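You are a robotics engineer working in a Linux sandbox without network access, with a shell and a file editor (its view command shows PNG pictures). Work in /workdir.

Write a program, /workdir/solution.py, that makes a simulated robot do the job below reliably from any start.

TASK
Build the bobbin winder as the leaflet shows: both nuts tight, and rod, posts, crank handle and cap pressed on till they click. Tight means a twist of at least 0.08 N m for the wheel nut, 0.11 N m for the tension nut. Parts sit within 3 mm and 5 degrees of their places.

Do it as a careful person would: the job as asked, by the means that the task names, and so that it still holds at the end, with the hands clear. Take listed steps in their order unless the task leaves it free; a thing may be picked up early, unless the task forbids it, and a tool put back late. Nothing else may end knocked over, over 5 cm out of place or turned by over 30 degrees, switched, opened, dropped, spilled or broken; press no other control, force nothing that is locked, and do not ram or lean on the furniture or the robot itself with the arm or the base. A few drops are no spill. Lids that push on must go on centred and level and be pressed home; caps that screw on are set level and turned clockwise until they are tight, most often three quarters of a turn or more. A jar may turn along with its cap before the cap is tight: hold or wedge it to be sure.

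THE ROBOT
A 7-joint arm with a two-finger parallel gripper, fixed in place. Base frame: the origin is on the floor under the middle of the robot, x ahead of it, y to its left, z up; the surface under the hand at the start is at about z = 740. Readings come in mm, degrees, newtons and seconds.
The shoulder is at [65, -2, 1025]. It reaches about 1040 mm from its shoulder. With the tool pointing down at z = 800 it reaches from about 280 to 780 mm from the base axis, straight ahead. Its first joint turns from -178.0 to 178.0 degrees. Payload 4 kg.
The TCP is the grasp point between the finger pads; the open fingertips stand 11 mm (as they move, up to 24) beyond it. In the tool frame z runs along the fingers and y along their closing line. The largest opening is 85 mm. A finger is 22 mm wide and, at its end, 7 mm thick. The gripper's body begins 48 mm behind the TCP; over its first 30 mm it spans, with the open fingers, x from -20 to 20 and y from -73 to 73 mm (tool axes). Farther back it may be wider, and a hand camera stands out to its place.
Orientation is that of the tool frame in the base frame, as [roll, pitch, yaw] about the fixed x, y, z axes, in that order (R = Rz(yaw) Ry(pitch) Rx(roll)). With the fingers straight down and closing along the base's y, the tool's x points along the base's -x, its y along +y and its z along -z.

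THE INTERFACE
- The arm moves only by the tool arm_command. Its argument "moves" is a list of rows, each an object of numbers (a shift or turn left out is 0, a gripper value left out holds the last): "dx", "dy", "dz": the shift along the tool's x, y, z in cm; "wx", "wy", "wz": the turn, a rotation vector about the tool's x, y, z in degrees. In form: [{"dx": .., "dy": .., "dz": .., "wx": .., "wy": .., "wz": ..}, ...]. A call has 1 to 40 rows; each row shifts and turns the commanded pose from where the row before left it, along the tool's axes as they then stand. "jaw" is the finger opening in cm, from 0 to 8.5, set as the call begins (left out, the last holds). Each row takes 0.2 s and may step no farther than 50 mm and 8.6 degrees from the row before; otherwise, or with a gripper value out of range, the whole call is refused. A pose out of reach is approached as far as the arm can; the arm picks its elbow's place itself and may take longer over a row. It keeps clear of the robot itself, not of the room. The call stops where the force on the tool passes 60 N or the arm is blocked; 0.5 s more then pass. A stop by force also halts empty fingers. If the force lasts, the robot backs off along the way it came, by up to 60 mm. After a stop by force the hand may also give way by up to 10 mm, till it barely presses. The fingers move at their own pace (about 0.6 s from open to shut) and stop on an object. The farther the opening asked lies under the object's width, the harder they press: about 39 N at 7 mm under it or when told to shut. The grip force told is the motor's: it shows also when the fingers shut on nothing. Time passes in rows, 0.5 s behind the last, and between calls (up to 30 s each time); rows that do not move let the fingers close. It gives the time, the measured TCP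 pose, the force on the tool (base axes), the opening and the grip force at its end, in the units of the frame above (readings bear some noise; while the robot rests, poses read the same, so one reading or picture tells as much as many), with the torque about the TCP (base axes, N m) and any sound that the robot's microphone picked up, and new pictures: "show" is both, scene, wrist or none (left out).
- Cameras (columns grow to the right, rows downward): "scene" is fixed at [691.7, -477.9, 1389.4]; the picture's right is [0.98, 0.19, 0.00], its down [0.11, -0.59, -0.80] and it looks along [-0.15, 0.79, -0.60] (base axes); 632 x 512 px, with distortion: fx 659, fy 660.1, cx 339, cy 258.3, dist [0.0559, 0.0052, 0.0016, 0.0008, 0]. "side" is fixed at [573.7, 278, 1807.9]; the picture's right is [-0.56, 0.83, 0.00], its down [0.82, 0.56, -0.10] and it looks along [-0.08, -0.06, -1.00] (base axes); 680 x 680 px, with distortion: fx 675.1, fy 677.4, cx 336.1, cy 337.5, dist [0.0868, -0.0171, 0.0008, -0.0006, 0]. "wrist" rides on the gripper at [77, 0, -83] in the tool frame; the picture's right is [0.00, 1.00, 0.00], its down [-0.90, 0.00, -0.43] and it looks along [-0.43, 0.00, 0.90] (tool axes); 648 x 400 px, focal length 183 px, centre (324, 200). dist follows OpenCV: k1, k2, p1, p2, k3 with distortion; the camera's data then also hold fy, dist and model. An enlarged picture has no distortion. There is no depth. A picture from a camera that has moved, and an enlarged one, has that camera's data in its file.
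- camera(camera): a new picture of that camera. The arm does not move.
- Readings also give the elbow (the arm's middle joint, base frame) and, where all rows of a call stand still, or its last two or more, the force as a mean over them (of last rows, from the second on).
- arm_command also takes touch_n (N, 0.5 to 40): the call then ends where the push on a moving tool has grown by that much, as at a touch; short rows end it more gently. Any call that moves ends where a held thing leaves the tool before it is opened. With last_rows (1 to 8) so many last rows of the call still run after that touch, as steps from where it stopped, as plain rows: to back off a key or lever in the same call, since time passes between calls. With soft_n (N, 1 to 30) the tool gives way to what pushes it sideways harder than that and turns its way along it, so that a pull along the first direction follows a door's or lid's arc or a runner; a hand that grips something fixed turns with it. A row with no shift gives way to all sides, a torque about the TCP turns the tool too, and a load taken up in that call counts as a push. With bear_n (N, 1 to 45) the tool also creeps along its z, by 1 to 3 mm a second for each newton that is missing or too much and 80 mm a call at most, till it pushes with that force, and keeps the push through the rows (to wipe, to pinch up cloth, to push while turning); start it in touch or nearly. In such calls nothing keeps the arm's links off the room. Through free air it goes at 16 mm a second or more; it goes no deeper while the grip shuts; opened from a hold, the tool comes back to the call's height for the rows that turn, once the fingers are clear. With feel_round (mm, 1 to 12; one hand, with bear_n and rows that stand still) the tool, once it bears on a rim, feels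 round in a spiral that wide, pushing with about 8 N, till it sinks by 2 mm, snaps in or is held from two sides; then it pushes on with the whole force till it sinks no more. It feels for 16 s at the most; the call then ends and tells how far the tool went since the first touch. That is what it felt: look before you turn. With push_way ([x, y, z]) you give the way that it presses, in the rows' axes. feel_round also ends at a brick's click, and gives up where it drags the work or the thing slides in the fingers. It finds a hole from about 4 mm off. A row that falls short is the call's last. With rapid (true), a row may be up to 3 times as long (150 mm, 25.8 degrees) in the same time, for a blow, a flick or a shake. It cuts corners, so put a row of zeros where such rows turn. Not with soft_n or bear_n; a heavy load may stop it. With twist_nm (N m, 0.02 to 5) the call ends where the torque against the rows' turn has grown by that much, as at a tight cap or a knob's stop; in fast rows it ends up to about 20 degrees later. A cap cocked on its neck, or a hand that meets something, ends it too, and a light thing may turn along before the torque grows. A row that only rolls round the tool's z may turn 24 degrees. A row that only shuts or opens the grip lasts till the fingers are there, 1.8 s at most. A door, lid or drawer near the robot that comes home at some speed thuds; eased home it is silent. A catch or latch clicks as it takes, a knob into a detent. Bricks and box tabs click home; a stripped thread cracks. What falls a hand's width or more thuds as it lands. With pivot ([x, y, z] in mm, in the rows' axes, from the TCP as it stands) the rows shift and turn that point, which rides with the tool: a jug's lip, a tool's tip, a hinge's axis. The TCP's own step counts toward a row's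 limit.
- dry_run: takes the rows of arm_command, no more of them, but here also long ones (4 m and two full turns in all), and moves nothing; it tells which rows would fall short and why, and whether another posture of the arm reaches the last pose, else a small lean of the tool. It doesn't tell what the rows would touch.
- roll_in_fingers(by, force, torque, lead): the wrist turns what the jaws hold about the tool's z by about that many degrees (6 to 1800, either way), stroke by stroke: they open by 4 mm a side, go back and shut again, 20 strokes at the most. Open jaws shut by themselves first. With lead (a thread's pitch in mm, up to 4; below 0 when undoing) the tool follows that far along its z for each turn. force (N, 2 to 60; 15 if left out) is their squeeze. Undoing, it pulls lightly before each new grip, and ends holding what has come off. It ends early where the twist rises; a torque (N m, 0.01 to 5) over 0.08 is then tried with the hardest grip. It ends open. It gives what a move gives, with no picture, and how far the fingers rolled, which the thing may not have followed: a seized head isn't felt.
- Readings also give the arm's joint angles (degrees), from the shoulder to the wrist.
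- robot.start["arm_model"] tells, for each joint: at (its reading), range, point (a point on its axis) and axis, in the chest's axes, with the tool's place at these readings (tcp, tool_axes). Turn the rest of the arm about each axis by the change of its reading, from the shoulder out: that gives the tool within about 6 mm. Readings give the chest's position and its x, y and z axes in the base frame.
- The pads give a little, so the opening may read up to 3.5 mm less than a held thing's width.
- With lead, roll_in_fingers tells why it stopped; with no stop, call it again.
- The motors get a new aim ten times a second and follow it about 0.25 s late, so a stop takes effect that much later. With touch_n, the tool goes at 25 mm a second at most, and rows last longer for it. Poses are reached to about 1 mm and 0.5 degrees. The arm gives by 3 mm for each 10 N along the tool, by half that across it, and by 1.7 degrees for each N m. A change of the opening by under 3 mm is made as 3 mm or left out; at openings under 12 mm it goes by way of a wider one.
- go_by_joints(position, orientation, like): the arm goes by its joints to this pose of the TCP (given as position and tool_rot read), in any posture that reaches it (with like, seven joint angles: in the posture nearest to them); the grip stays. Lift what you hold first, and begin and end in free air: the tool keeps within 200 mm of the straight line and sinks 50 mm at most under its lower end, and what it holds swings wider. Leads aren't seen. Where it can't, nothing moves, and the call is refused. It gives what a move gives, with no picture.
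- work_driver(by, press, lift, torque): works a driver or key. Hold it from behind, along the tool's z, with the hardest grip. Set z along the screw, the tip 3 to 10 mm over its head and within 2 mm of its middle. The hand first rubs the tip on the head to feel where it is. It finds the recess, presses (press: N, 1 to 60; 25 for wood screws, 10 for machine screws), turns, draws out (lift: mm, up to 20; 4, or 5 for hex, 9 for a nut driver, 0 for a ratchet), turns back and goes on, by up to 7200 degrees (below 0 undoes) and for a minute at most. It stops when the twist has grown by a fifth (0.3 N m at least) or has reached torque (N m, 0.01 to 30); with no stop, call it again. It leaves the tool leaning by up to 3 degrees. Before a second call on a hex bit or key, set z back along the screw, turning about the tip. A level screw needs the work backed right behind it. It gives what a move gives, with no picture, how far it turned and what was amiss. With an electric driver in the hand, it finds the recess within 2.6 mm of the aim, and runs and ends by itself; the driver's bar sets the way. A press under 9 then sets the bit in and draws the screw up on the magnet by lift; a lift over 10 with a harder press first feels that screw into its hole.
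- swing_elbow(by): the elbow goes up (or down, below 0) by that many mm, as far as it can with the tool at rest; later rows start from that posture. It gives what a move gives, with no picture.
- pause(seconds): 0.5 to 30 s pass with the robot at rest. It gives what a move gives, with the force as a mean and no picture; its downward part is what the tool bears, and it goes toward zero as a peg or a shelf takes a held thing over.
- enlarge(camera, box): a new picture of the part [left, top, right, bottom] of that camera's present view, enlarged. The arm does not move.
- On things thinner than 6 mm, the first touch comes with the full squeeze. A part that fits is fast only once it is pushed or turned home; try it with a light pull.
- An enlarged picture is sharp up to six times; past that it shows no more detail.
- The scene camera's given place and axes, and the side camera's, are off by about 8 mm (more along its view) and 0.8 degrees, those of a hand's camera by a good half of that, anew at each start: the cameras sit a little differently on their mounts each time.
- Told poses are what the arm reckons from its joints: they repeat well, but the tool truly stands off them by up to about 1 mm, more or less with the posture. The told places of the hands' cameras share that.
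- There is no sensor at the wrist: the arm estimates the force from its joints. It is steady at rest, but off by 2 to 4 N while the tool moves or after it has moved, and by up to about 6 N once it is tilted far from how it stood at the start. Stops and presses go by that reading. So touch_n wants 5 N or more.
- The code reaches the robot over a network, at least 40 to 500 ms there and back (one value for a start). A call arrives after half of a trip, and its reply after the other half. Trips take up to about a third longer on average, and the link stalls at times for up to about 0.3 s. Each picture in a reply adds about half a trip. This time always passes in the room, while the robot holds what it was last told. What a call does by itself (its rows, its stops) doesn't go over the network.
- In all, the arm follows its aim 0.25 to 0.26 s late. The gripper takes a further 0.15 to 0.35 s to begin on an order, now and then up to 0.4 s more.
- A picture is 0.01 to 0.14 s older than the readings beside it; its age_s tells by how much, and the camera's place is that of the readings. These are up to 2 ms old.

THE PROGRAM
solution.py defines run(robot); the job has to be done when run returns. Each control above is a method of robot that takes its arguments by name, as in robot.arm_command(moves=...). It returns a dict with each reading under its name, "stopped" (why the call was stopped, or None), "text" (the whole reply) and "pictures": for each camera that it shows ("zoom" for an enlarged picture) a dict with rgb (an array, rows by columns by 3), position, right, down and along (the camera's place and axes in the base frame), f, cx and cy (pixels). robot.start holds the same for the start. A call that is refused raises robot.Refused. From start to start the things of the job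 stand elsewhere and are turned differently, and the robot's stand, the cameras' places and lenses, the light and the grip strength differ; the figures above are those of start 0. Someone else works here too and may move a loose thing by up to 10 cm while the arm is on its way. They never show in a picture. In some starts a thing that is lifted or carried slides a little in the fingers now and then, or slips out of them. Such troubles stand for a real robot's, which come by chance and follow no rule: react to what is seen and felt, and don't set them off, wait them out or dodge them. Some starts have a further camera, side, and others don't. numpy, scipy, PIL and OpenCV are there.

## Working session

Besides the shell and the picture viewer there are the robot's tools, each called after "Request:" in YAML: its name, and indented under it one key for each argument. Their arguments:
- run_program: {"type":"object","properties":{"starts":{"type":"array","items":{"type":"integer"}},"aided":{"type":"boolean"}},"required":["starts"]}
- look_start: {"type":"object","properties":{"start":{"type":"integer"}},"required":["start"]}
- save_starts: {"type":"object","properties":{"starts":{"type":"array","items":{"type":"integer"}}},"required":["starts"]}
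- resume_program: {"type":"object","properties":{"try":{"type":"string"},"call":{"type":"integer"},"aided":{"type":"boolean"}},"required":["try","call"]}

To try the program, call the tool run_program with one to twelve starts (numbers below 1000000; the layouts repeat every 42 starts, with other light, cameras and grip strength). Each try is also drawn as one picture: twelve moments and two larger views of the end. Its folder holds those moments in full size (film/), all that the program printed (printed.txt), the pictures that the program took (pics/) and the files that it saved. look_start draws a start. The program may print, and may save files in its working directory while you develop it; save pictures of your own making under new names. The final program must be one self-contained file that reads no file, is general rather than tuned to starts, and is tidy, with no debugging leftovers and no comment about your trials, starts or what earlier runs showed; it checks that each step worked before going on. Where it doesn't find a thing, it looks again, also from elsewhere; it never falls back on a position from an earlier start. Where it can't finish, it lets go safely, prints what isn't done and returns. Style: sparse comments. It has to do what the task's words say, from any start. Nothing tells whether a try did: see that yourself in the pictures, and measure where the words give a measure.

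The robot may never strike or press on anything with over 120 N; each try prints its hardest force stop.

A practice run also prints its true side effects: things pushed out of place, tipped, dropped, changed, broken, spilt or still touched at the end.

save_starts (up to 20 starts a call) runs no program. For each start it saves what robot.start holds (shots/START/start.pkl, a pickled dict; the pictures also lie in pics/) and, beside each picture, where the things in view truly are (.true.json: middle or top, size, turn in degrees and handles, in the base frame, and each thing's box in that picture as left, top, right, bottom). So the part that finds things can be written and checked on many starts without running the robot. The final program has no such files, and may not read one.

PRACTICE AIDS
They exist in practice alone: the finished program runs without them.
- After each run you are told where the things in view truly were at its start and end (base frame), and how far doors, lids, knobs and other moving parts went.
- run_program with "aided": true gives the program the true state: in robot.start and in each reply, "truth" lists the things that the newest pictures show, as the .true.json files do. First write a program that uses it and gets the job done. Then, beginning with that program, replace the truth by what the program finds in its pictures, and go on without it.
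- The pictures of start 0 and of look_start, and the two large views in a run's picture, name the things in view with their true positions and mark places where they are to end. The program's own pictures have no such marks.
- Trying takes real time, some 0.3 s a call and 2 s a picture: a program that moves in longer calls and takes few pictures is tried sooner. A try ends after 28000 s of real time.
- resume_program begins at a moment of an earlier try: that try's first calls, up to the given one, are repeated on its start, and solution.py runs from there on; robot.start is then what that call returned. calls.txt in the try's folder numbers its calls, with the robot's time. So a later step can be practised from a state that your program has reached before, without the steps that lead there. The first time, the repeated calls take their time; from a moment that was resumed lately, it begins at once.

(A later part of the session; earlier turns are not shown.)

View /workdir/dev/m.png

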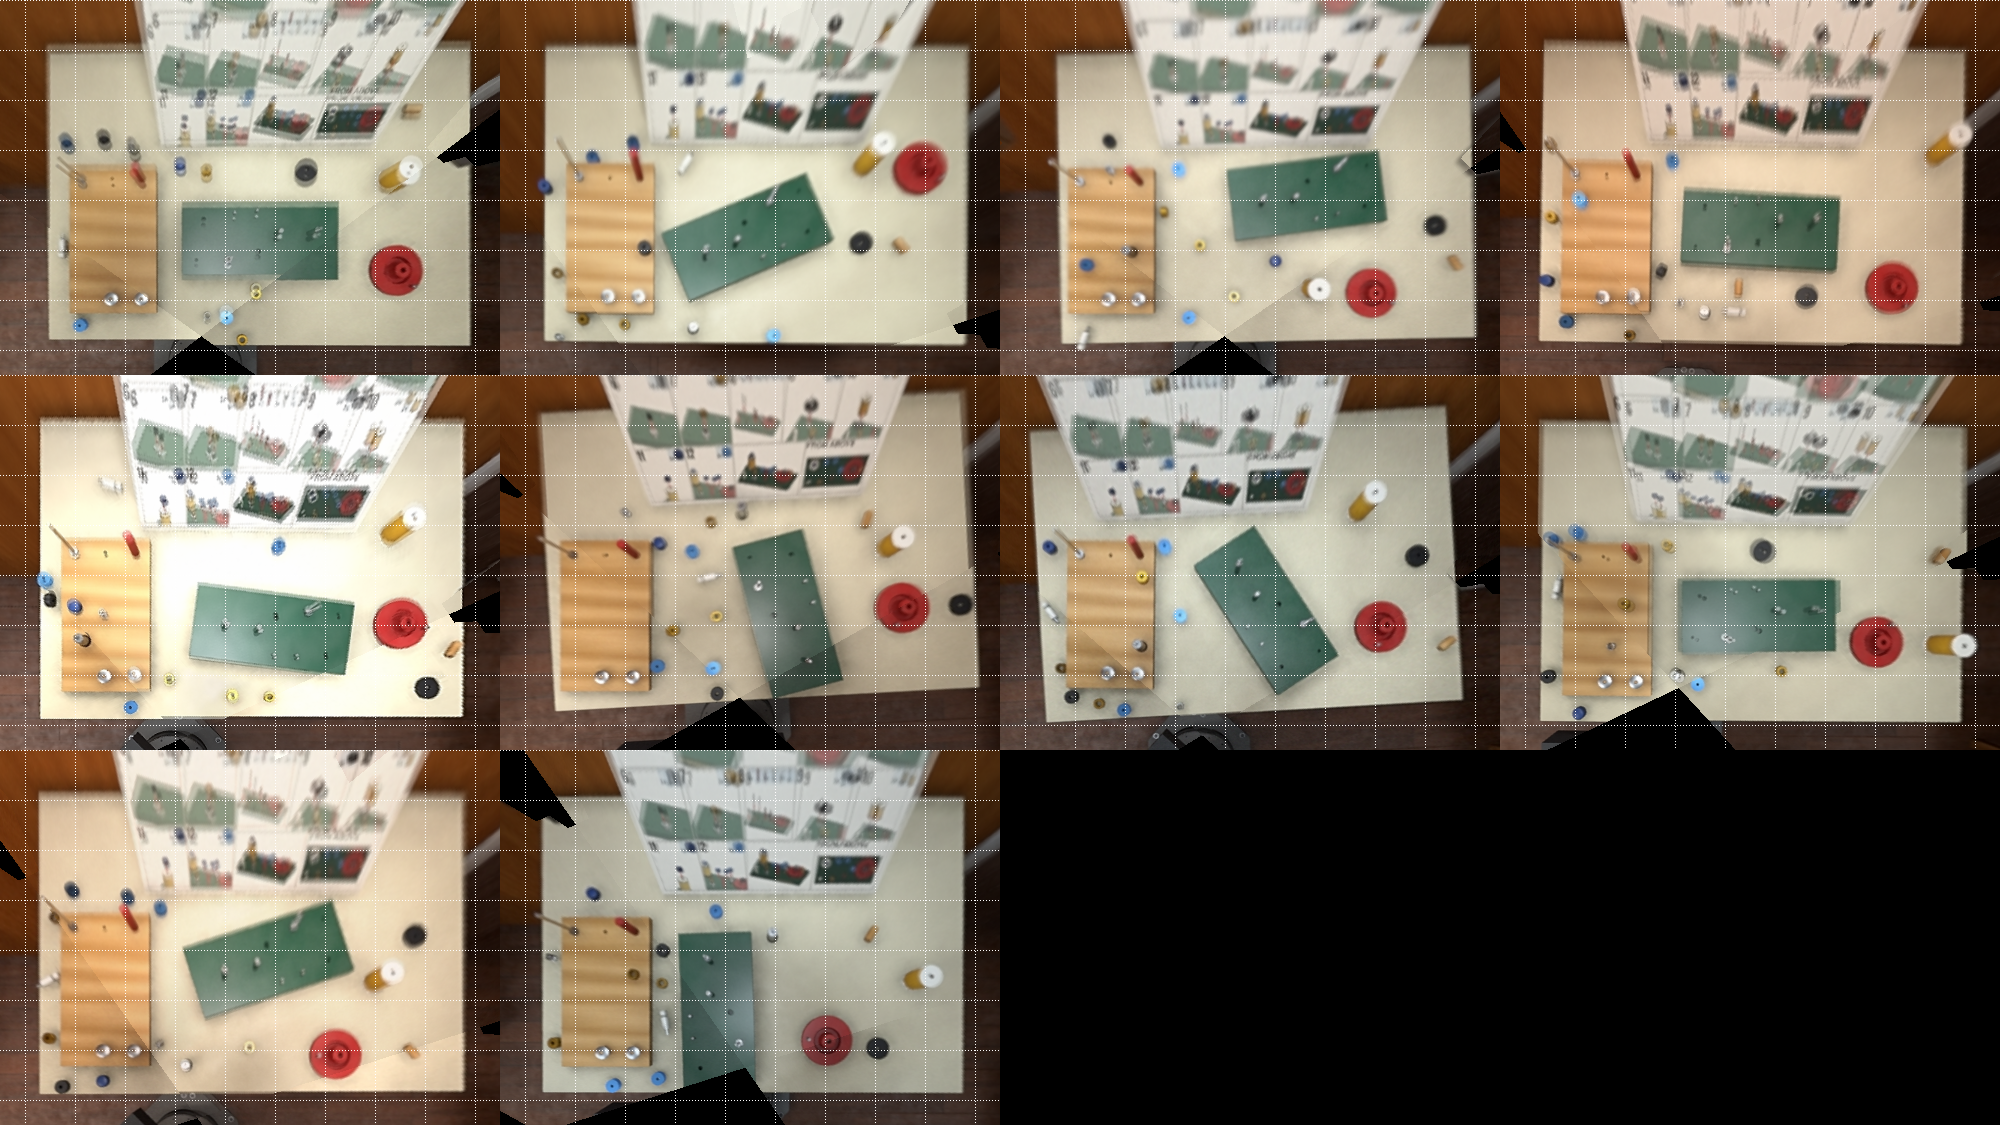

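```bash
cd /workdir && ls src dev runs && wc -l src/*.py && cat src/10_geometry.py src/20_shapes.py
```

```text
dev:
__pycache__
build.py
cal0.pkl
cal0.py
cal1.py
core0.py
k.py
leaf.png
leaf.py
lib.py
m.png
m1.png
m2.png
meas.py
meas2.py
meas3.py
mont.py
ortho.py
stat.py
t1.py
vis0.py

runs:
002_start0
003_start0
004_start0
005_start0
006_start0
007_start0
008_start1
008_start11
008_start12
008_start16
008_start18
008_start2
008_start3
008_start4
008_start5
008_start9

src:
10_geometry.py
20_shapes.py
30_hand.py
40_vision.py
  113 src/10_geometry.py
  188 src/20_shapes.py
   44 src/30_hand.py
  152 src/40_vision.py
  497 total
"""Builds the bobbin winder of the leaflet. Lengths are in mm, angles in degrees."""
import functools
import itertools

import cv2
import numpy as np
from scipy import ndimage
from scipy.spatial.transform import Rotation

X, Y, Z = np.eye(3)
norm = np.linalg.norm


class Setback(Exception):
    """A step went wrong and may be tried again."""


# ---------------------------------------------------------------- geometry

def unit(v):
    v = np.asarray(v, float)
    return v / (norm(v, axis=-1, keepdims=True) + 1e-12)


def angle(a, b):
    return np.degrees(np.arccos(np.clip((unit(a) * unit(b)).sum(-1), -1, 1)))


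def wrap(degrees):
    return (degrees + 180) % 360 - 180


def bearing(v):
    return np.degrees(np.arctan2(v[1], v[0]))


def turn(axis, degrees):
    return Rotation.from_rotvec(np.radians(degrees)[..., None] * unit(axis)).as_matrix()


def swing(a, b):
    """The least rotation that takes direction a to direction b."""
    return turn(np.cross(a, b) + 1e-9 * X, angle(a, b))


def frame(place=(0, 0, 0), rotation=np.eye(3)):
    pose = np.zeros(np.broadcast_shapes(np.shape(place)[:-1], rotation.shape[:-2]) + (4, 4))
    pose[..., :3, :3], pose[..., :3, 3], pose[..., 3, 3] = rotation, place, 1
    return pose


def inv(pose):
    return frame(-pose[:3, :3].T @ pose[:3, 3], pose[:3, :3].T)


def carry(pose, points):
    return np.asarray(points) @ pose[:3, :3].T + pose[:3, 3]


def shifted(pose, by):
    return frame(by) @ pose


def twist(x):
    return frame(x[:3], Rotation.from_rotvec(np.radians(x[3:6])).as_matrix())


def about(point, rotation):
    return frame(point - rotation @ point, rotation)


def grid(*axes):
    return np.stack(np.meshgrid(*axes, indexing="ij"), -1).reshape(-1, len(axes)).astype(float)


def span(reach, step):
    return np.arange(-round(reach / step), round(reach / step) + 1) * step


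class Solid:
    """A box, or a cylinder along its z."""

    def __init__(self, pose, half, is_round=False):
        self.pose, self.half, self.is_round = pose, np.asarray(half, float), is_round
        self.back = inv(pose)

    def distance(self, points):
        x, y, z = np.abs(carry(self.back, points)).T
        if self.is_round:
            x, y = np.hypot(x, y), y - 1e3
        x, y, z = x - self.half[0], y - self.half[1], z - self.half[2]
        outside = np.sqrt(np.maximum(x, 0) ** 2 + np.maximum(y, 0) ** 2 + np.maximum(z, 0) ** 2)
        return outside + np.minimum(np.maximum(np.maximum(x, y), z), 0)

    def hides(self, eye, points, grow=0.0):
        start = carry(self.back, eye)
        way = carry(self.back, points) - start + 1e-9
        half = self.half + grow
        a, b = (-half - start) / way, (half - start) / way
        enter, leave = np.minimum(a, b).max(1), np.maximum(a, b).min(1)
        if self.is_round:
            square = (way[:, :2] ** 2).sum(1)
            middle = -(way[:, :2] @ start[:2]) / square
            root = np.sqrt(np.maximum(middle ** 2 - (start[:2] @ start[:2] - half[0] ** 2) / square, 0))
            enter, leave = np.maximum(enter, middle - root), np.minimum(leave, middle + root)
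        return (enter < leave) & (enter < 1) & (leave > 0)


def hidden(solids, eye, points, grow=0.0):
    mask = np.zeros(len(points), bool)
    for solid in solids:
        mask |= solid.hides(eye, points, grow)
    return mask
# ---------------------------------------------------------------- the kit

def circle(radius, z, count):
    a = np.arange(count) * 2 * np.pi / count
    return (np.column_stack([radius * np.cos(a), radius * np.sin(a), np.full(count, z)]),
            np.column_stack([-np.sin(a), np.cos(a), np.zeros(count)]))


def stroke(a, b, step):
    count = max(1, round(norm(b - a) / step))
    points = a + (np.arange(count)[:, None] + 0.5) / count * (b - a)
    return points, np.tile(unit(b - a), (count, 1)), np.full(count, norm(b - a) / count)


def joined(pieces):
    return tuple(np.concatenate(column) for column in zip(*pieces))


class Shape:
    """Gives its outline as points, tangents and lengths, and its bulk as solids."""
    extras = ()

    def edges(self, eye, step):
        pieces = [self.own_edges(eye, step)]
        for shape, offset in self.extras:
            points, tangents, lengths = shape.edges(eye - offset, min(step, 1.0))
            pieces.append((points + offset, tangents, lengths))
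        return joined(pieces)

    def solids(self, pose):
        return self.own_solids(pose) + [
            solid for shape, offset in self.extras for solid in shape.solids(pose @ frame(offset))]


class Turned(Shape):
    """A body of revolution; its profile of (radius, height) runs out, up and in again."""
    CELL = 0.1

    def __init__(self, name, profile, bulk=None, grip=None, tint=None, either_way=False,
                 marks=(), extras=()):
        self.name, self.tint, self.either_way = name, tint, either_way
        self.marks, self.extras = marks, extras
        self.profile = np.array(profile, float)
        self.radius, self.height = self.profile.max(0)
        self.bulk = bulk or [(self.radius, 0, self.height)]
        self.grip = grip or self.bulk[0]
        self.reach = np.hypot(self.radius, self.height / 2)
        along = np.roll(self.profile, -1, 0) - self.profile
        self.normals = unit(along[:, ::-1] * [1, -1])
        cells = np.round(self.profile / self.CELL).astype(np.int32) + [0, 5]
        section = np.zeros(cells.max(0)[::-1] + 5, np.uint8)
        self.section = cv2.erode(cv2.fillPoly(section, [cells], 1), np.ones((5, 5))) > 0

    def own_solids(self, pose):
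        return [Solid(pose @ frame(Z * (low + high) / 2), (r, r, (high - low) / 2), True)
                for r, low, high in self.bulk]

    def covered(self, eye, points):
        steps = np.cumsum(np.linspace(0.5, max(0.8, self.reach / 12), 40))
        probes = points[:, None] + unit(eye - points)[:, None] * steps[:, None]
        rows = np.clip(probes[..., 2] / self.CELL + 5.5, 0, len(self.section) - 1)
        columns = np.minimum(np.hypot(probes[..., 0], probes[..., 1]) / self.CELL + 0.5,
                             self.section.shape[1] - 1)
        return self.section[rows.astype(int), columns.astype(int)].any(1)

    def own_edges(self, eye, step):
        off, pieces = np.hypot(*eye[:2]) + 1e-6, []
        creases = zip(self.profile, np.roll(self.normals, 1, 0), self.normals)
        for (r, z), before, after in [*creases, *((mark, (1, 0), (1, 0.6)) for mark in self.marks)]:
            if r < 1:
                continue
            count = max(12, round(2 * np.pi * r / step))
            points, tangents = circle(r, z, count)
            out = points[:, :2] @ eye[:2] / r - r
            a, b = (n[0] * out + n[1] * (eye[2] - z) > 0 for n in (before, after))
            weight = np.where(a & b, 0.6 * (angle(before, after) > 28), a | b) * 2 * np.pi * r / count
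            pieces.append((points[weight > 0], tangents[weight > 0], weight[weight > 0]))
        for low, high, n in zip(self.profile, np.roll(self.profile, -1, 0), self.normals):
            cosine = (low[0] - n[1] * (eye[2] - low[1]) / n[0]) / off if n[0] > 0.3 else 2
            if abs(cosine) < 1 and norm(high - low) > 1.5:
                for a in np.arctan2(eye[1], eye[0]) + np.arccos(cosine) * np.array([-1, 1]):
                    ends = [np.array([r * np.cos(a), r * np.sin(a), z]) for r, z in (low, high)]
                    pieces.append(stroke(*ends, step))
        points, tangents, lengths = joined(pieces)
        seen = ~self.covered(eye, points)
        return points[seen], tangents[seen], lengths[seen]

    def skin(self, step):
        """Points over the sides and ends of the bulk."""
        rings = [(r, z) for r, low, high in self.bulk
                 for z in np.linspace(low, high, 2 + int((high - low) / step))]
        rings += [(s, z) for r, low, high in self.bulk for z in (low, high)
                  for s in np.arange(r - step, 0, -step)]
        return np.vstack([circle(r, z, max(4, round(2 * np.pi * r / step)))[0] for r, z in rings])

    def lowest(self, rise):
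        """Height of the lowest point over the origin, when the axis has this upward part."""
        return (self.profile @ [-np.sqrt(max(0, 1 - rise ** 2)), rise]).min()


class Slab(Shape):
    """A plate whose origin is the middle of its top."""

    def __init__(self, name, half, thickness, holes=(), extras=()):
        self.name, self.half, self.thickness = name, np.array(half, float), thickness
        self.holes, self.extras = holes, extras
        self.corners = np.array([[-1, -1, 0], [1, -1, 0], [1, 1, 0], [-1, 1, 0]]) * [*self.half, 0]

    def own_solids(self, pose):
        return [Solid(pose @ frame(-Z * self.thickness / 2), (*self.half, self.thickness / 2))]

    def own_edges(self, eye, step):
        pieces = []
        for a, b in zip(self.corners, np.roll(self.corners, -1, 0)):
            slant = unit(a + b) @ unit(eye - (a + b) / 2)
            # A side face seen as a sliver blurs with the edge above it.
            if not 0 < slant < 0.12 or self.thickness < 5:
                points, tangents, lengths = stroke(a, b, 3 * step)
                pieces.append((points, tangents, lengths / 3))
        for x, y, r in self.holes:
            points, tangents = circle(r, 0, 24)
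            pieces.append((points + [x, y, 0], tangents, np.full(24, r / 4)))
        return joined(pieces)


def ring(outer, bore, height, bevel=0.8):
    top = height - bevel
    return [(bore, bevel), (bore + bevel, 0), (outer - bevel, 0), (outer, bevel),
            (outer, top), (outer - bevel, height), (bore + bevel, height), (bore, top)]


def pin(radius, height, bevel=1.0):
    return Turned("pin", [(0, 0), (radius, 0), (radius, height - bevel),
                          (radius - bevel, height), (0, height)])


CRANK = np.array([39.0, 0, 12])
CRANK_PIN = pin(3.5, 14)
COLLAR = Turned("brass collar", ring(10.5, 5.3, 10), tint="brass", either_way=True)
WHEEL = Turned("drive wheel", [(5.25, 0), (49, 0), (50, 1), (50, 11), (49, 12), (27, 12), (24, 6.4),
                               (14.1, 6.4), (14.1, 25), (13.1, 26), (5.25, 26)],
               bulk=[(50, 0, 12), (14, 12, 26)], grip=(14, 12, 25), tint="red",
               extras=[(CRANK_PIN, CRANK)])
SPINDLE = Turned("tyred spindle", [(5.25, 0), (9, 0), (10.6, 0.8), (11.5, 3), (11.5, 9), (10.6, 11.2),
                                   (9, 12), (9, 35), (8, 36), (2.8, 36), (2.8, 47), (1.8, 48), (0, 48),
                                   (0, 24), (5.25, 24)],
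                 bulk=[(11.5, 0, 12), (9, 12, 36), (2.8, 36, 48)], grip=(9, 12, 35), tint="steel")
HANDLE = Turned("crank handle", [(3.7, 0.8), (4.5, 0), (7.2, 0), (8, 0.8), (8, 30), (6, 32), (0, 32),
                                 (0, 16), (3.7, 16)], grip=(8, 1, 30), tint="wood")
WHEEL_NUT = Turned("wheel nut", ring(13.1, 3.3, 13), tint="black", either_way=True)
DISC = Turned("tension disc", [(3.3, 0), (12.5, 1.5), (12.5, 3.3), (3.3, 4.8)],
              grip=(12.5, 1.5, 3.3), tint="steel", either_way=True)
SPRING = Turned("tension spring", [(5.5, 0), (6.8, 0), (6.8, 16), (5.5, 16)], tint="steel",
                either_way=True, marks=[(6.8, z) for z in (2.7, 5.3, 8, 10.7, 13.3)])
TENSION_NUT = Turned("tension nut", ring(11.1, 3.3, 13), tint="brass", either_way=True)
RED_POST = Turned("red post", [(0, 0), (4, 0), (5, 1), (5, 12), (8, 12), (8, 68), (6, 70), (0, 70)],
                  bulk=[(5, 0, 12), (8, 12, 70)], grip=(8, 12, 68), tint="red")
GUIDE = Turned("white post", [(0, 0), (2, 0), (3, 1), (3, 12), (7, 12), (7, 35), (4.3, 38), (7, 41),
                              (7, 48), (5, 50), (0, 50)],
               bulk=[(3, 0, 12), (7, 12, 50)], grip=(7, 12, 48), tint="steel")
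ROD = Turned("spool rod", [(0, 0), (3, 0), (4, 1), (4, 12), (8, 12), (8, 18), (3.2, 18), (3.2, 95),
                           (2.2, 96), (0, 96)],
             bulk=[(4, 0, 12), (8, 12, 18), (3.2, 18, 96)], grip=(3.2, 18, 95), tint="steel")
SEAT = Turned("spool seat", ring(22, 3.6, 9), tint="black", either_way=True)
SPOOL = Turned("large spool", ring(20, 3.6, 58), tint="thread", either_way=True,
               marks=[(20, 2.5), (20, 55.5)])
CAP = Turned("cap", [(3.4, 0.8), (4.2, 0), (11.4, 0), (12, 0.6), (12, 12), (11.6, 13.3), (10.6, 14.4),
                     (9, 15), (0, 16), (0, 11), (3.4, 11)], grip=(12, 0.5, 12.5), tint="blue")
BOBBIN = Turned("metal bobbin", [(3, 0), (12.7, 0), (12.7, 1), (4.5, 1), (4.5, 10), (12.7, 10),
                                 (12.7, 11), (3, 11)], tint="blue", either_way=True)

AXLE_AT, SPINDLE_AT, STUD_AT = np.array([[92.0, 8, 0], [30.3, 8, 0], [-62, -42, 0]])
ROD_AT, GUIDE_AT, RED_POST_AT = np.array([[-108.0, 36, 0], [-122, -42, 0], [-4, -26, 0]])
PEGS_AT = np.array([[-50.0, 46, 0], [-8, 50, 0]])
AXLE = Turned("axle", [(0, 0), (5, 0), (5, 36.5), (4, 37.5), (3, 37.5), (3, 47.5), (2, 48.5), (0, 48.5)],
              bulk=[(5, 0, 37.5), (3, 37.5, 48.5)])
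STUD = Turned("stud", [(0, 0), (7, 0), (7, 6.5), (6, 7.5), (3, 7.5), (3, 45.6), (2, 46.6), (0, 46.6)],
              bulk=[(7, 0, 7.5), (3, 7.5, 46.6)])
SPINDLE_PIN, PEG = pin(5, 29.6, 1.5), pin(2.8, 12)
BASE = Slab("winder base", (150, 70), 22,
            holes=[(*ROD_AT[:2], 4.3), (*GUIDE_AT[:2], 3.25), (*RED_POST_AT[:2], 5.25)],
            extras=[(AXLE, AXLE_AT), (SPINDLE_PIN, SPINDLE_AT), (STUD, STUD_AT),
                    (PEG, PEGS_AT[0]), (PEG, PEGS_AT[1])])
RACK = Slab("rack", (85, 145), 16)
LEAFLET = Slab("leaflet", (210, 148.5), 3)

KIT = [COLLAR, COLLAR, WHEEL, SPINDLE, HANDLE, WHEEL_NUT, DISC, DISC, SPRING, TENSION_NUT,
       RED_POST, GUIDE, ROD, SEAT, SPOOL, CAP, BOBBIN, BOBBIN, BOBBIN]
```

```bash
cd /workdir && cat src/30_hand.py src/40_vision.py dev/core0.py dev/build.py dev/t1.py dev/mont.py
```

```text
# ---------------------------------------------------------------- the hand's shape

LENS = frame((77, 0, -83), np.column_stack([Y, unit([-0.903, 0, -0.43]), unit([-0.43, 0, 0.903])]))
WIDE_OPEN = 85.0
PAD_HALF, PAD_LENGTH = 11.0, 37.0


def tip_reach(opening):
    """How far the fingertips stand beyond the TCP."""
    return np.interp(opening, [0, 12, 25, 40, 60, 85], [24.2, 24.5, 24.0, 22.4, 18.9, 11.1])


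def hand_boxes(opening):
    """Lower and upper corners of the hand's boxes in the tool frame; the first four are fingers."""
    h, tip = opening / 2, tip_reach(opening)
    paired = [((-11, h, tip - 38), (11, h + 7, tip)),
              ((-9, h + 7, tip - 45), (9, h + 13.5, tip - 5)),
              ((-14, h + 1, tip - 60), (14, h + 31, tip - 39)),
              ((-20, max(h - 14, h / 2 + 2), -92), (20, max(64, h + 31), tip - 56))]
    boxes = []
    for (x0, y0, z0), (x1, y1, z1) in paired:
        boxes += [((x0, y0, z0), (x1, y1, z1)), ((x0, -y1, z0), (x1, -y0, z1))]
    boxes += [((-20, -42, -100), (20, 42, -48)), ((-53, -17, -116), (-30, 17, -81)),
              ((60, -22, -114), (95, 22, -82)), ((30, -42, -162), (75, 42, -135)),
              ((-38, -38, -200), (38, 38, -98)), ((-46, -46, -360), (46, 46, -200))]
    return np.array(boxes, float)


def hand_solids(pose, opening):
    """The part of the hand that its camera sees."""
    return [Solid(pose @ frame((low + high) / 2), (high - low) / 2)
            for low, high in hand_boxes(opening)[:9]]


@functools.lru_cache(maxsize=None)
def hand_skin(opening):
    """Points over the hand, and the extra room that each of them wants."""
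    points, room = [], []
    for k, (low, high) in enumerate(hand_boxes(opening)):
        step, extra = (4, 0) if k < 4 else (9, 3) if k < 11 else (20, 8)
        box = grid(*(np.linspace(a, b, 2 + int((b - a) / step)) for a, b in zip(low, high)))
        points.append(box[(np.isclose(box, low) | np.isclose(box, high)).any(1)])
        room.append(np.full(len(points[-1]), extra))
    return np.vstack(points), np.concatenate(room)
# ---------------------------------------------------------------- pictures

class View:
    """A picture with the pose of its camera and the solids that stand in its way."""

    def __init__(self, rgb, pose, focal, centre, blinds=()):
        self.rgb, self.pose, self.focal, self.centre = rgb, pose, focal, np.asarray(centre, float)
        self.blinds, self.source = list(blinds), self

    @property
    def eye(self):
        return self.pose[:3, 3]

    def tone(self):
        return cv2.GaussianBlur(16 * np.sqrt(self.rgb.astype(np.float32) + 12), (0, 0), 0.7)

    def grain(self):
        """Edge direction as (cos 2a, sin 2a), faded where the edge drowns in noise."""
        gx, gy = (cv2.Sobel(self.tone, cv2.CV_32F, *order) / 8 for order in ((1, 0), (0, 1)))
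        xx, yy, xy = (cv2.GaussianBlur((a * b).sum(2), (0, 0), 0.8)
                      for a, b in ((gx, gx), (gy, gy), (gx, gy)))
        power = xx + yy
        floor = 3 * np.median(power[::3, ::3]) + 4 + 0.5 * cv2.GaussianBlur(power, (0, 0), 2.5)
        return np.dstack([xx - yy, 2 * xy]) / (power + floor)[..., None]

    def pixels(self, local):
        return self.centre + self.focal * local[..., :2] / np.maximum(local[..., 2:], 1)

    def project(self, points):
        return self.pixels(carry(inv(self.pose), points))

    def within(self, pixels, margin=2):
        size = np.array(self.rgb.shape[1::-1])
        return ((pixels > margin) & (pixels < size - 1 - margin)).all(-1)

    def shows(self, points, solids=()):
        return (self.source.within(self.source.project(points))
                & ~hidden(self.blinds, self.eye, points, 0.6) & ~hidden(solids, self.eye, points))

    def patch(self, point, radius, scale):
        """The view turned to face a point, at so many pixels to the mm there."""
        way = carry(inv(self.pose), point)
        rotation, focal, half = swing(Z, way), scale * norm(way), int(radius * scale)
        fine = 2 if focal * way[2] < 0.6 * self.focal * norm(way) else 1
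        size = (2 * half + 1) * fine
        old = np.array([[self.focal, 0, self.centre[0]], [0, self.focal, self.centre[1]], [0, 0, 1]])
        new = np.array([[1, 0, (1 - size) / 2], [0, 1, (1 - size) / 2], [0, 0, focal * fine]])
        rgb = cv2.warpPerspective(self.rgb, old @ rotation @ new, (size, size),
                                  flags=cv2.WARP_INVERSE_MAP | cv2.INTER_CUBIC,
                                  borderMode=cv2.BORDER_REPLICATE)
        rgb = cv2.resize(rgb, (2 * half + 1,) * 2, interpolation=cv2.INTER_AREA)
        view = View(rgb, self.pose @ frame(rotation=rotation), focal, (half, half), self.blinds)
        view.source = self
        return view


def sample(image, pixels):
    pixels = pixels.astype(np.float32)
    return cv2.remap(image, pixels[..., 0], pixels[..., 1], cv2.INTER_LINEAR,
                     borderMode=cv2.BORDER_REPLICATE)


class Trace:
    """The edges of a shape as one view should show them."""

    def __init__(self, shape, pose, view, solids=(), step=1.0):
        points, tangents, lengths = shape.edges(carry(inv(pose), view.eye), step)
        seen = view.shows(carry(pose, points), solids)
        self.view, self.points, self.lengths = view, points[seen], lengths[seen]
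        self.share = self.lengths.sum() / max(lengths.sum(), 1e-9)
        self.pixels = view.project(carry(pose, self.points))
        along = view.project(carry(pose, self.points + 0.1 * tangents[seen])) - self.pixels
        self.across = unit(along)[:, ::-1] * [1, -1]

    def support(self, shifts=np.zeros((1, 2))):
        """Length of outline that the picture bears out, for each shift in pixels."""
        if not len(self.points):
            return np.zeros(len(shifts))
        x, y = self.across.T
        wanted = np.column_stack([x * x - y * y, 2 * x * y]) * self.lengths[:, None]
        found = sample(self.view.grain, self.pixels[None] + shifts[:, None])
        return found.reshape(len(shifts), -1) @ wanted.ravel().astype(np.float32)

    def offsets(self, reach):
        """Distance across the outline to the best edge in the picture, and that edge's weight."""
        steps = np.arange(-int(reach) - 2, int(reach) + 3)
        line = self.pixels[:, None] + steps[:, None] * self.across[:, None]
        along = self.across[:, None, ::-1] * [1, -1]
        tones = sum(sample(self.view.tone, line + a * along) for a in (-1.5, 0, 1.5)) / 3
        slope = norm(tones[:, 2:] - tones[:, :-2], axis=2) / 2
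        mid, steps = slope[:, 1:-1], steps[2:-2]
        peak = (mid >= slope[:, :-2]) & (mid > slope[:, 2:])
        best = (peak * mid / (mid + 8) * np.exp(-0.85 * (steps / reach) ** 2)).argmax(1)
        rows = np.arange(len(best))
        a, b, c = (slope[rows, best + k] for k in range(3))
        offset = steps[best] + np.clip(0.5 * (a - c) / np.minimum(a - 2 * b + c, -1e-6), -0.5, 0.5)
        return offset, peak[rows, best] * b * b / (b * b + 25) * self.lengths


def fit_edges(shape, views, placing, spread, reaches, solids=(), mounting=None, start=None):
    """Finds x so that the shape at placing(x) lies on the pictures' edges; spread is x's prior."""
    spread = np.asarray(spread, float)
    x = np.zeros(len(spread)) if start is None else np.array(start, float)
    told, prior = [view.pose for view in views], np.diag(1 / spread ** 2)
    mounting = mounting or (lambda x: np.eye(4))
    for reach in reaches:
        rows = []
        nudged = [(placing(x + d), mounting(x + d)) for d in 0.01 * np.eye(len(x))]
        for view, camera in zip(views, told):
            trace = Trace(shape, placing(x), view, solids)
            if len(trace.points) > 3:
                moved = [view.pixels(carry(inv(camera @ mount) @ pose, trace.points))
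                         for pose, mount in nudged]
                slopes = ((moved - trace.pixels) * trace.across).sum(2).T / 0.01
                rows.append((slopes, *trace.offsets(reach)))
        if not rows:
            break
        slopes, offsets, weights = joined(rows)
        step = np.zeros(len(x))
        for scale in (0.7, 0.7, 0.4, 0.3, 0.3, 0.3):
            robust = weights / (1 + ((offsets - slopes @ step) / (scale * reach)) ** 2) ** 2
            step = np.linalg.solve(slopes.T * robust @ slopes + prior,
                                   slopes.T * robust @ offsets - prior @ x)
        x += step
        for view, camera in zip(views, told):
            view.pose = camera @ mounting(x)
    return x


def agreement(shape, pose, views, solids=()):
    """Share of the outline in view that the pictures bear out."""
    traces = [Trace(shape, pose, view, solids) for view in views]
    return sum(t.support()[0] for t in traces) / (sum(t.lengths.sum() for t in traces) + 5)


def slid(pose):
    """Placing by a shift and a turn about the vertical."""
    return lambda x: frame(pose[:3, 3] + x[:3], turn(Z, x[3]) @ pose[:3, :3])


def best_shift(shape, pose, views, shifts, solids=(), step=1.0):
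    """Of these shifts, the one that the pictures bear out best: support, length in view, shift."""
    total, length = np.zeros(len(shifts)), 0.0
    for view in views:
        trace = Trace(shape, pose, view, solids, step)
        if len(trace.points):
            middle = carry(pose, trace.points.mean(0))
            total += trace.support(view.project(middle + shifts) - view.project(middle))
            length += trace.lengths.sum()
    return total.max(), length, shifts[total.argmax()]
import numpy as np, pickle, cv2
from scipy.spatial.transform import Rotation
np.set_printoptions(precision=2,suppress=True,linewidth=200)
X,Y,Z=np.eye(3)
def unit(v): return np.asarray(v,float)/np.linalg.norm(v)
def turn(axis,deg): return Rotation.from_rotvec(unit(axis)*np.radians(deg)).as_matrix()
def frame(p=(0,0,0),R=np.eye(3)):
    T=np.eye(4);T[:3,:3]=R;T[:3,3]=p;return T
def down(yaw,tilt=0): return turn(Z,yaw)@np.diag([1.,-1,-1])@turn(Y,tilt)
def ik(T):
    w=T[:3,3]-309.5*T[:3,2]-[60,0,1024.9];r=np.hypot(*w[:2]);d=np.linalg.norm(w)
    if not 255<d<730: return None
    q1=np.degrees(np.arctan2(w[1],w[0]));a,b=420.8,314.3
    q4=np.arccos((d*d-a*a-b*b)/2/a/b);q2=np.degrees(np.arctan2(r,w[2])-np.arctan2(b*np.sin(q4),a+b*np.cos(q4)));q4=np.degrees(q4)
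    M=(turn(Z,q1)@turn(Y,q2+q4)).T@T[:3,:3]@turn(Z,180)
    e=Rotation.from_matrix(M).as_euler('ZYZ',degrees=True)
    q=[q1,q2,0,q4,-e[0],e[1],-e[2]]
    if q[5]>114 or abs(q[4])>170 or abs(q[6])>170: return None
    return q
class Arm:
    def __init__(s,robot): s.r=robot; s.note(robot.start); s.aim=s.pose.copy(); s.pics=[]
    def note(s,r):
        s.last=r; s.pose=frame(r['position'],Rotation.from_euler('xyz',r['tool_rot'],degrees=True).as_matrix()); return r
    def joints(s,T):
        q=ik(T)
        if q is None: return False
        try: s.note(s.r.go_by_joints(position=list(T[:3,3]),orientation=list(Rotation.from_matrix(T[:3,:3]).as_euler('xyz',degrees=True)),like=q))
        except s.r.Refused as e: print('refused',e); return False
        s.aim=T.copy()
        if s.last['stopped']: print(s.last['stopped'])
        return True
    def line(s,T,step=30,**k):
        p0,R0=s.aim[:3,3],s.aim[:3,:3];w=Rotation.from_matrix(R0.T@T[:3,:3]).as_rotvec();d=T[:3,3]-p0
        n=max(1,int(np.ceil(max(np.linalg.norm(d)/step,np.degrees(np.linalg.norm(w))/8))))
        rows=[dict(zip(('dx','dy','dz','wx','wy','wz'),[*((R0@Rotation.from_rotvec(w*i/n).as_matrix()).T@d/n/10),*np.degrees(w)/n])) for i in range(n)]
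        r=s.note(s.r.arm_command(moves=rows,**k)); s.aim=T.copy()
        if r['stopped']:
            s.aim[:3,3]=p0+d*((s.pose[:3,3]-p0)@d)/(d@d+1e-9)
        return r
    def shift(s,d,**k): return s.line(frame(s.aim[:3,3]+d,s.aim[:3,:3]),**k)
    def jaw(s,mm): return s.note(s.r.arm_command(moves=[{}],jaw=mm/10))
    def shot(s,P,size,tag=None):
        c=s.pose[:3,:3].T@(np.array(P)-s.pose[:3,3])-[77,0,-83];z=c@[-.43,0,.903];u=324+183.3*c[1]/z;v=200+183.3*(c@[-.903,0,-.43])/z
        h=np.clip(183.3*size/z,67,400)/2;w=h*1.62;u=np.clip(u,w,648-w);v=np.clip(v,h,400-h)
        p=s.r.enlarge(camera='wrist',box=[int(round(x)) for x in(u-w,v-h,u+w,v+h)])['pictures']['zoom']
        p['tag']=tag;p['tool']=s.pose.copy();p['width']=s.last['grip_width'];p['q']=s.last['joint angles'];s.pics.append(p);return p
    def save(s): pickle.dump(s.pics,open('pics.pkl','wb'))
import glob,sys
def source(): return '\n\n'.join(open(f).read().rstrip()+'\n' for f in sorted(glob.glob('/workdir/src/*.py')))
if __name__=='__main__':
    s=source();open('/workdir/dev/lib.py','w').write(s)
    for f in sys.argv[1:]: s+='\n\n'+open(f).read()
    open('/workdir/solution.py','w').write(s)
from lib import *
import pickle,glob
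from mont import mont
np.set_printoptions(precision=2,suppress=True,linewidth=200)
def mk(p):
    u,_,vt=np.linalg.svd(np.column_stack([p['right'],p['down'],p['along']]));T=frame(p['position'],u@vt)
    return View(p['rgb'],T,p['f'],np.array([p['cx'],p['cy']])-.5,hand_solids(T@inv(LENS),p.get('width',85)))
if __name__=='__main__':
  import json;ims=[]
  for i in (1,2,3,4,5,9,11,12,16,18):
    th=json.load(open(f'../shots/{i}/pics/000_side.true.json'))['things']
    d=np.mean([t['centre'] for t in th if t['name']=='tension disc'],0);y=[t['yaw'] for t in th if t['name']=='tension disc'][0];d[2]=740
    T=frame(d,turn(Z,y));G=np.dstack([*np.meshgrid(np.arange(-250,750,2.),np.arange(600,-150,-2.)),np.zeros((375,500))]);P=carry(T,G)
    V=[mk(p) for p in pickle.load(open(f'../runs/008_start{i}/pics.pkl','rb'))]
    W=[v.shows(P.reshape(-1,3)).reshape(375,500,1) for v in V]
    im=(sum(sample(v.rgb,v.project(P))*w*1. for v,w in zip(V,W))/(sum(W)+1e-6)).astype('uint8')[:,:,::-1].copy();im[::50,::3]=255;im[::3,25::50]=255;ims.append(im)
  mont(ims,4,500,375)
import sys,cv2,numpy as np
def mont(ims,cols,w=648,h=400,out='/workdir/dev/m.png',names=None):
    T=[]
    for k,im in enumerate(ims):
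        s=min(w/im.shape[1],h/im.shape[0]);t=np.zeros((h,w,3),np.uint8)
        i=cv2.resize(im,None,fx=s,fy=s,interpolation=cv2.INTER_AREA if s<1 else cv2.INTER_CUBIC)[:h,:w];t[:i.shape[0],:i.shape[1]]=i
        if names: cv2.putText(t,names[k],(3,14),0,.45,(0,0,0),3);cv2.putText(t,names[k],(3,14),0,.45,(0,255,255),1)
        T.append(t)
    while len(T)%cols:T.append(np.zeros((h,w,3),np.uint8))
    cv2.imwrite(out,np.vstack([np.hstack(T[i:i+cols]) for i in range(0,len(T),cols)]))
if __name__=='__main__':
    c,w,h=map(int,sys.argv[1:4]);fs=sys.argv[4:]
    mont([cv2.imread(f) for f in fs],c,w,h,names=[f.split('/')[-1][:-4] for f in fs])
```

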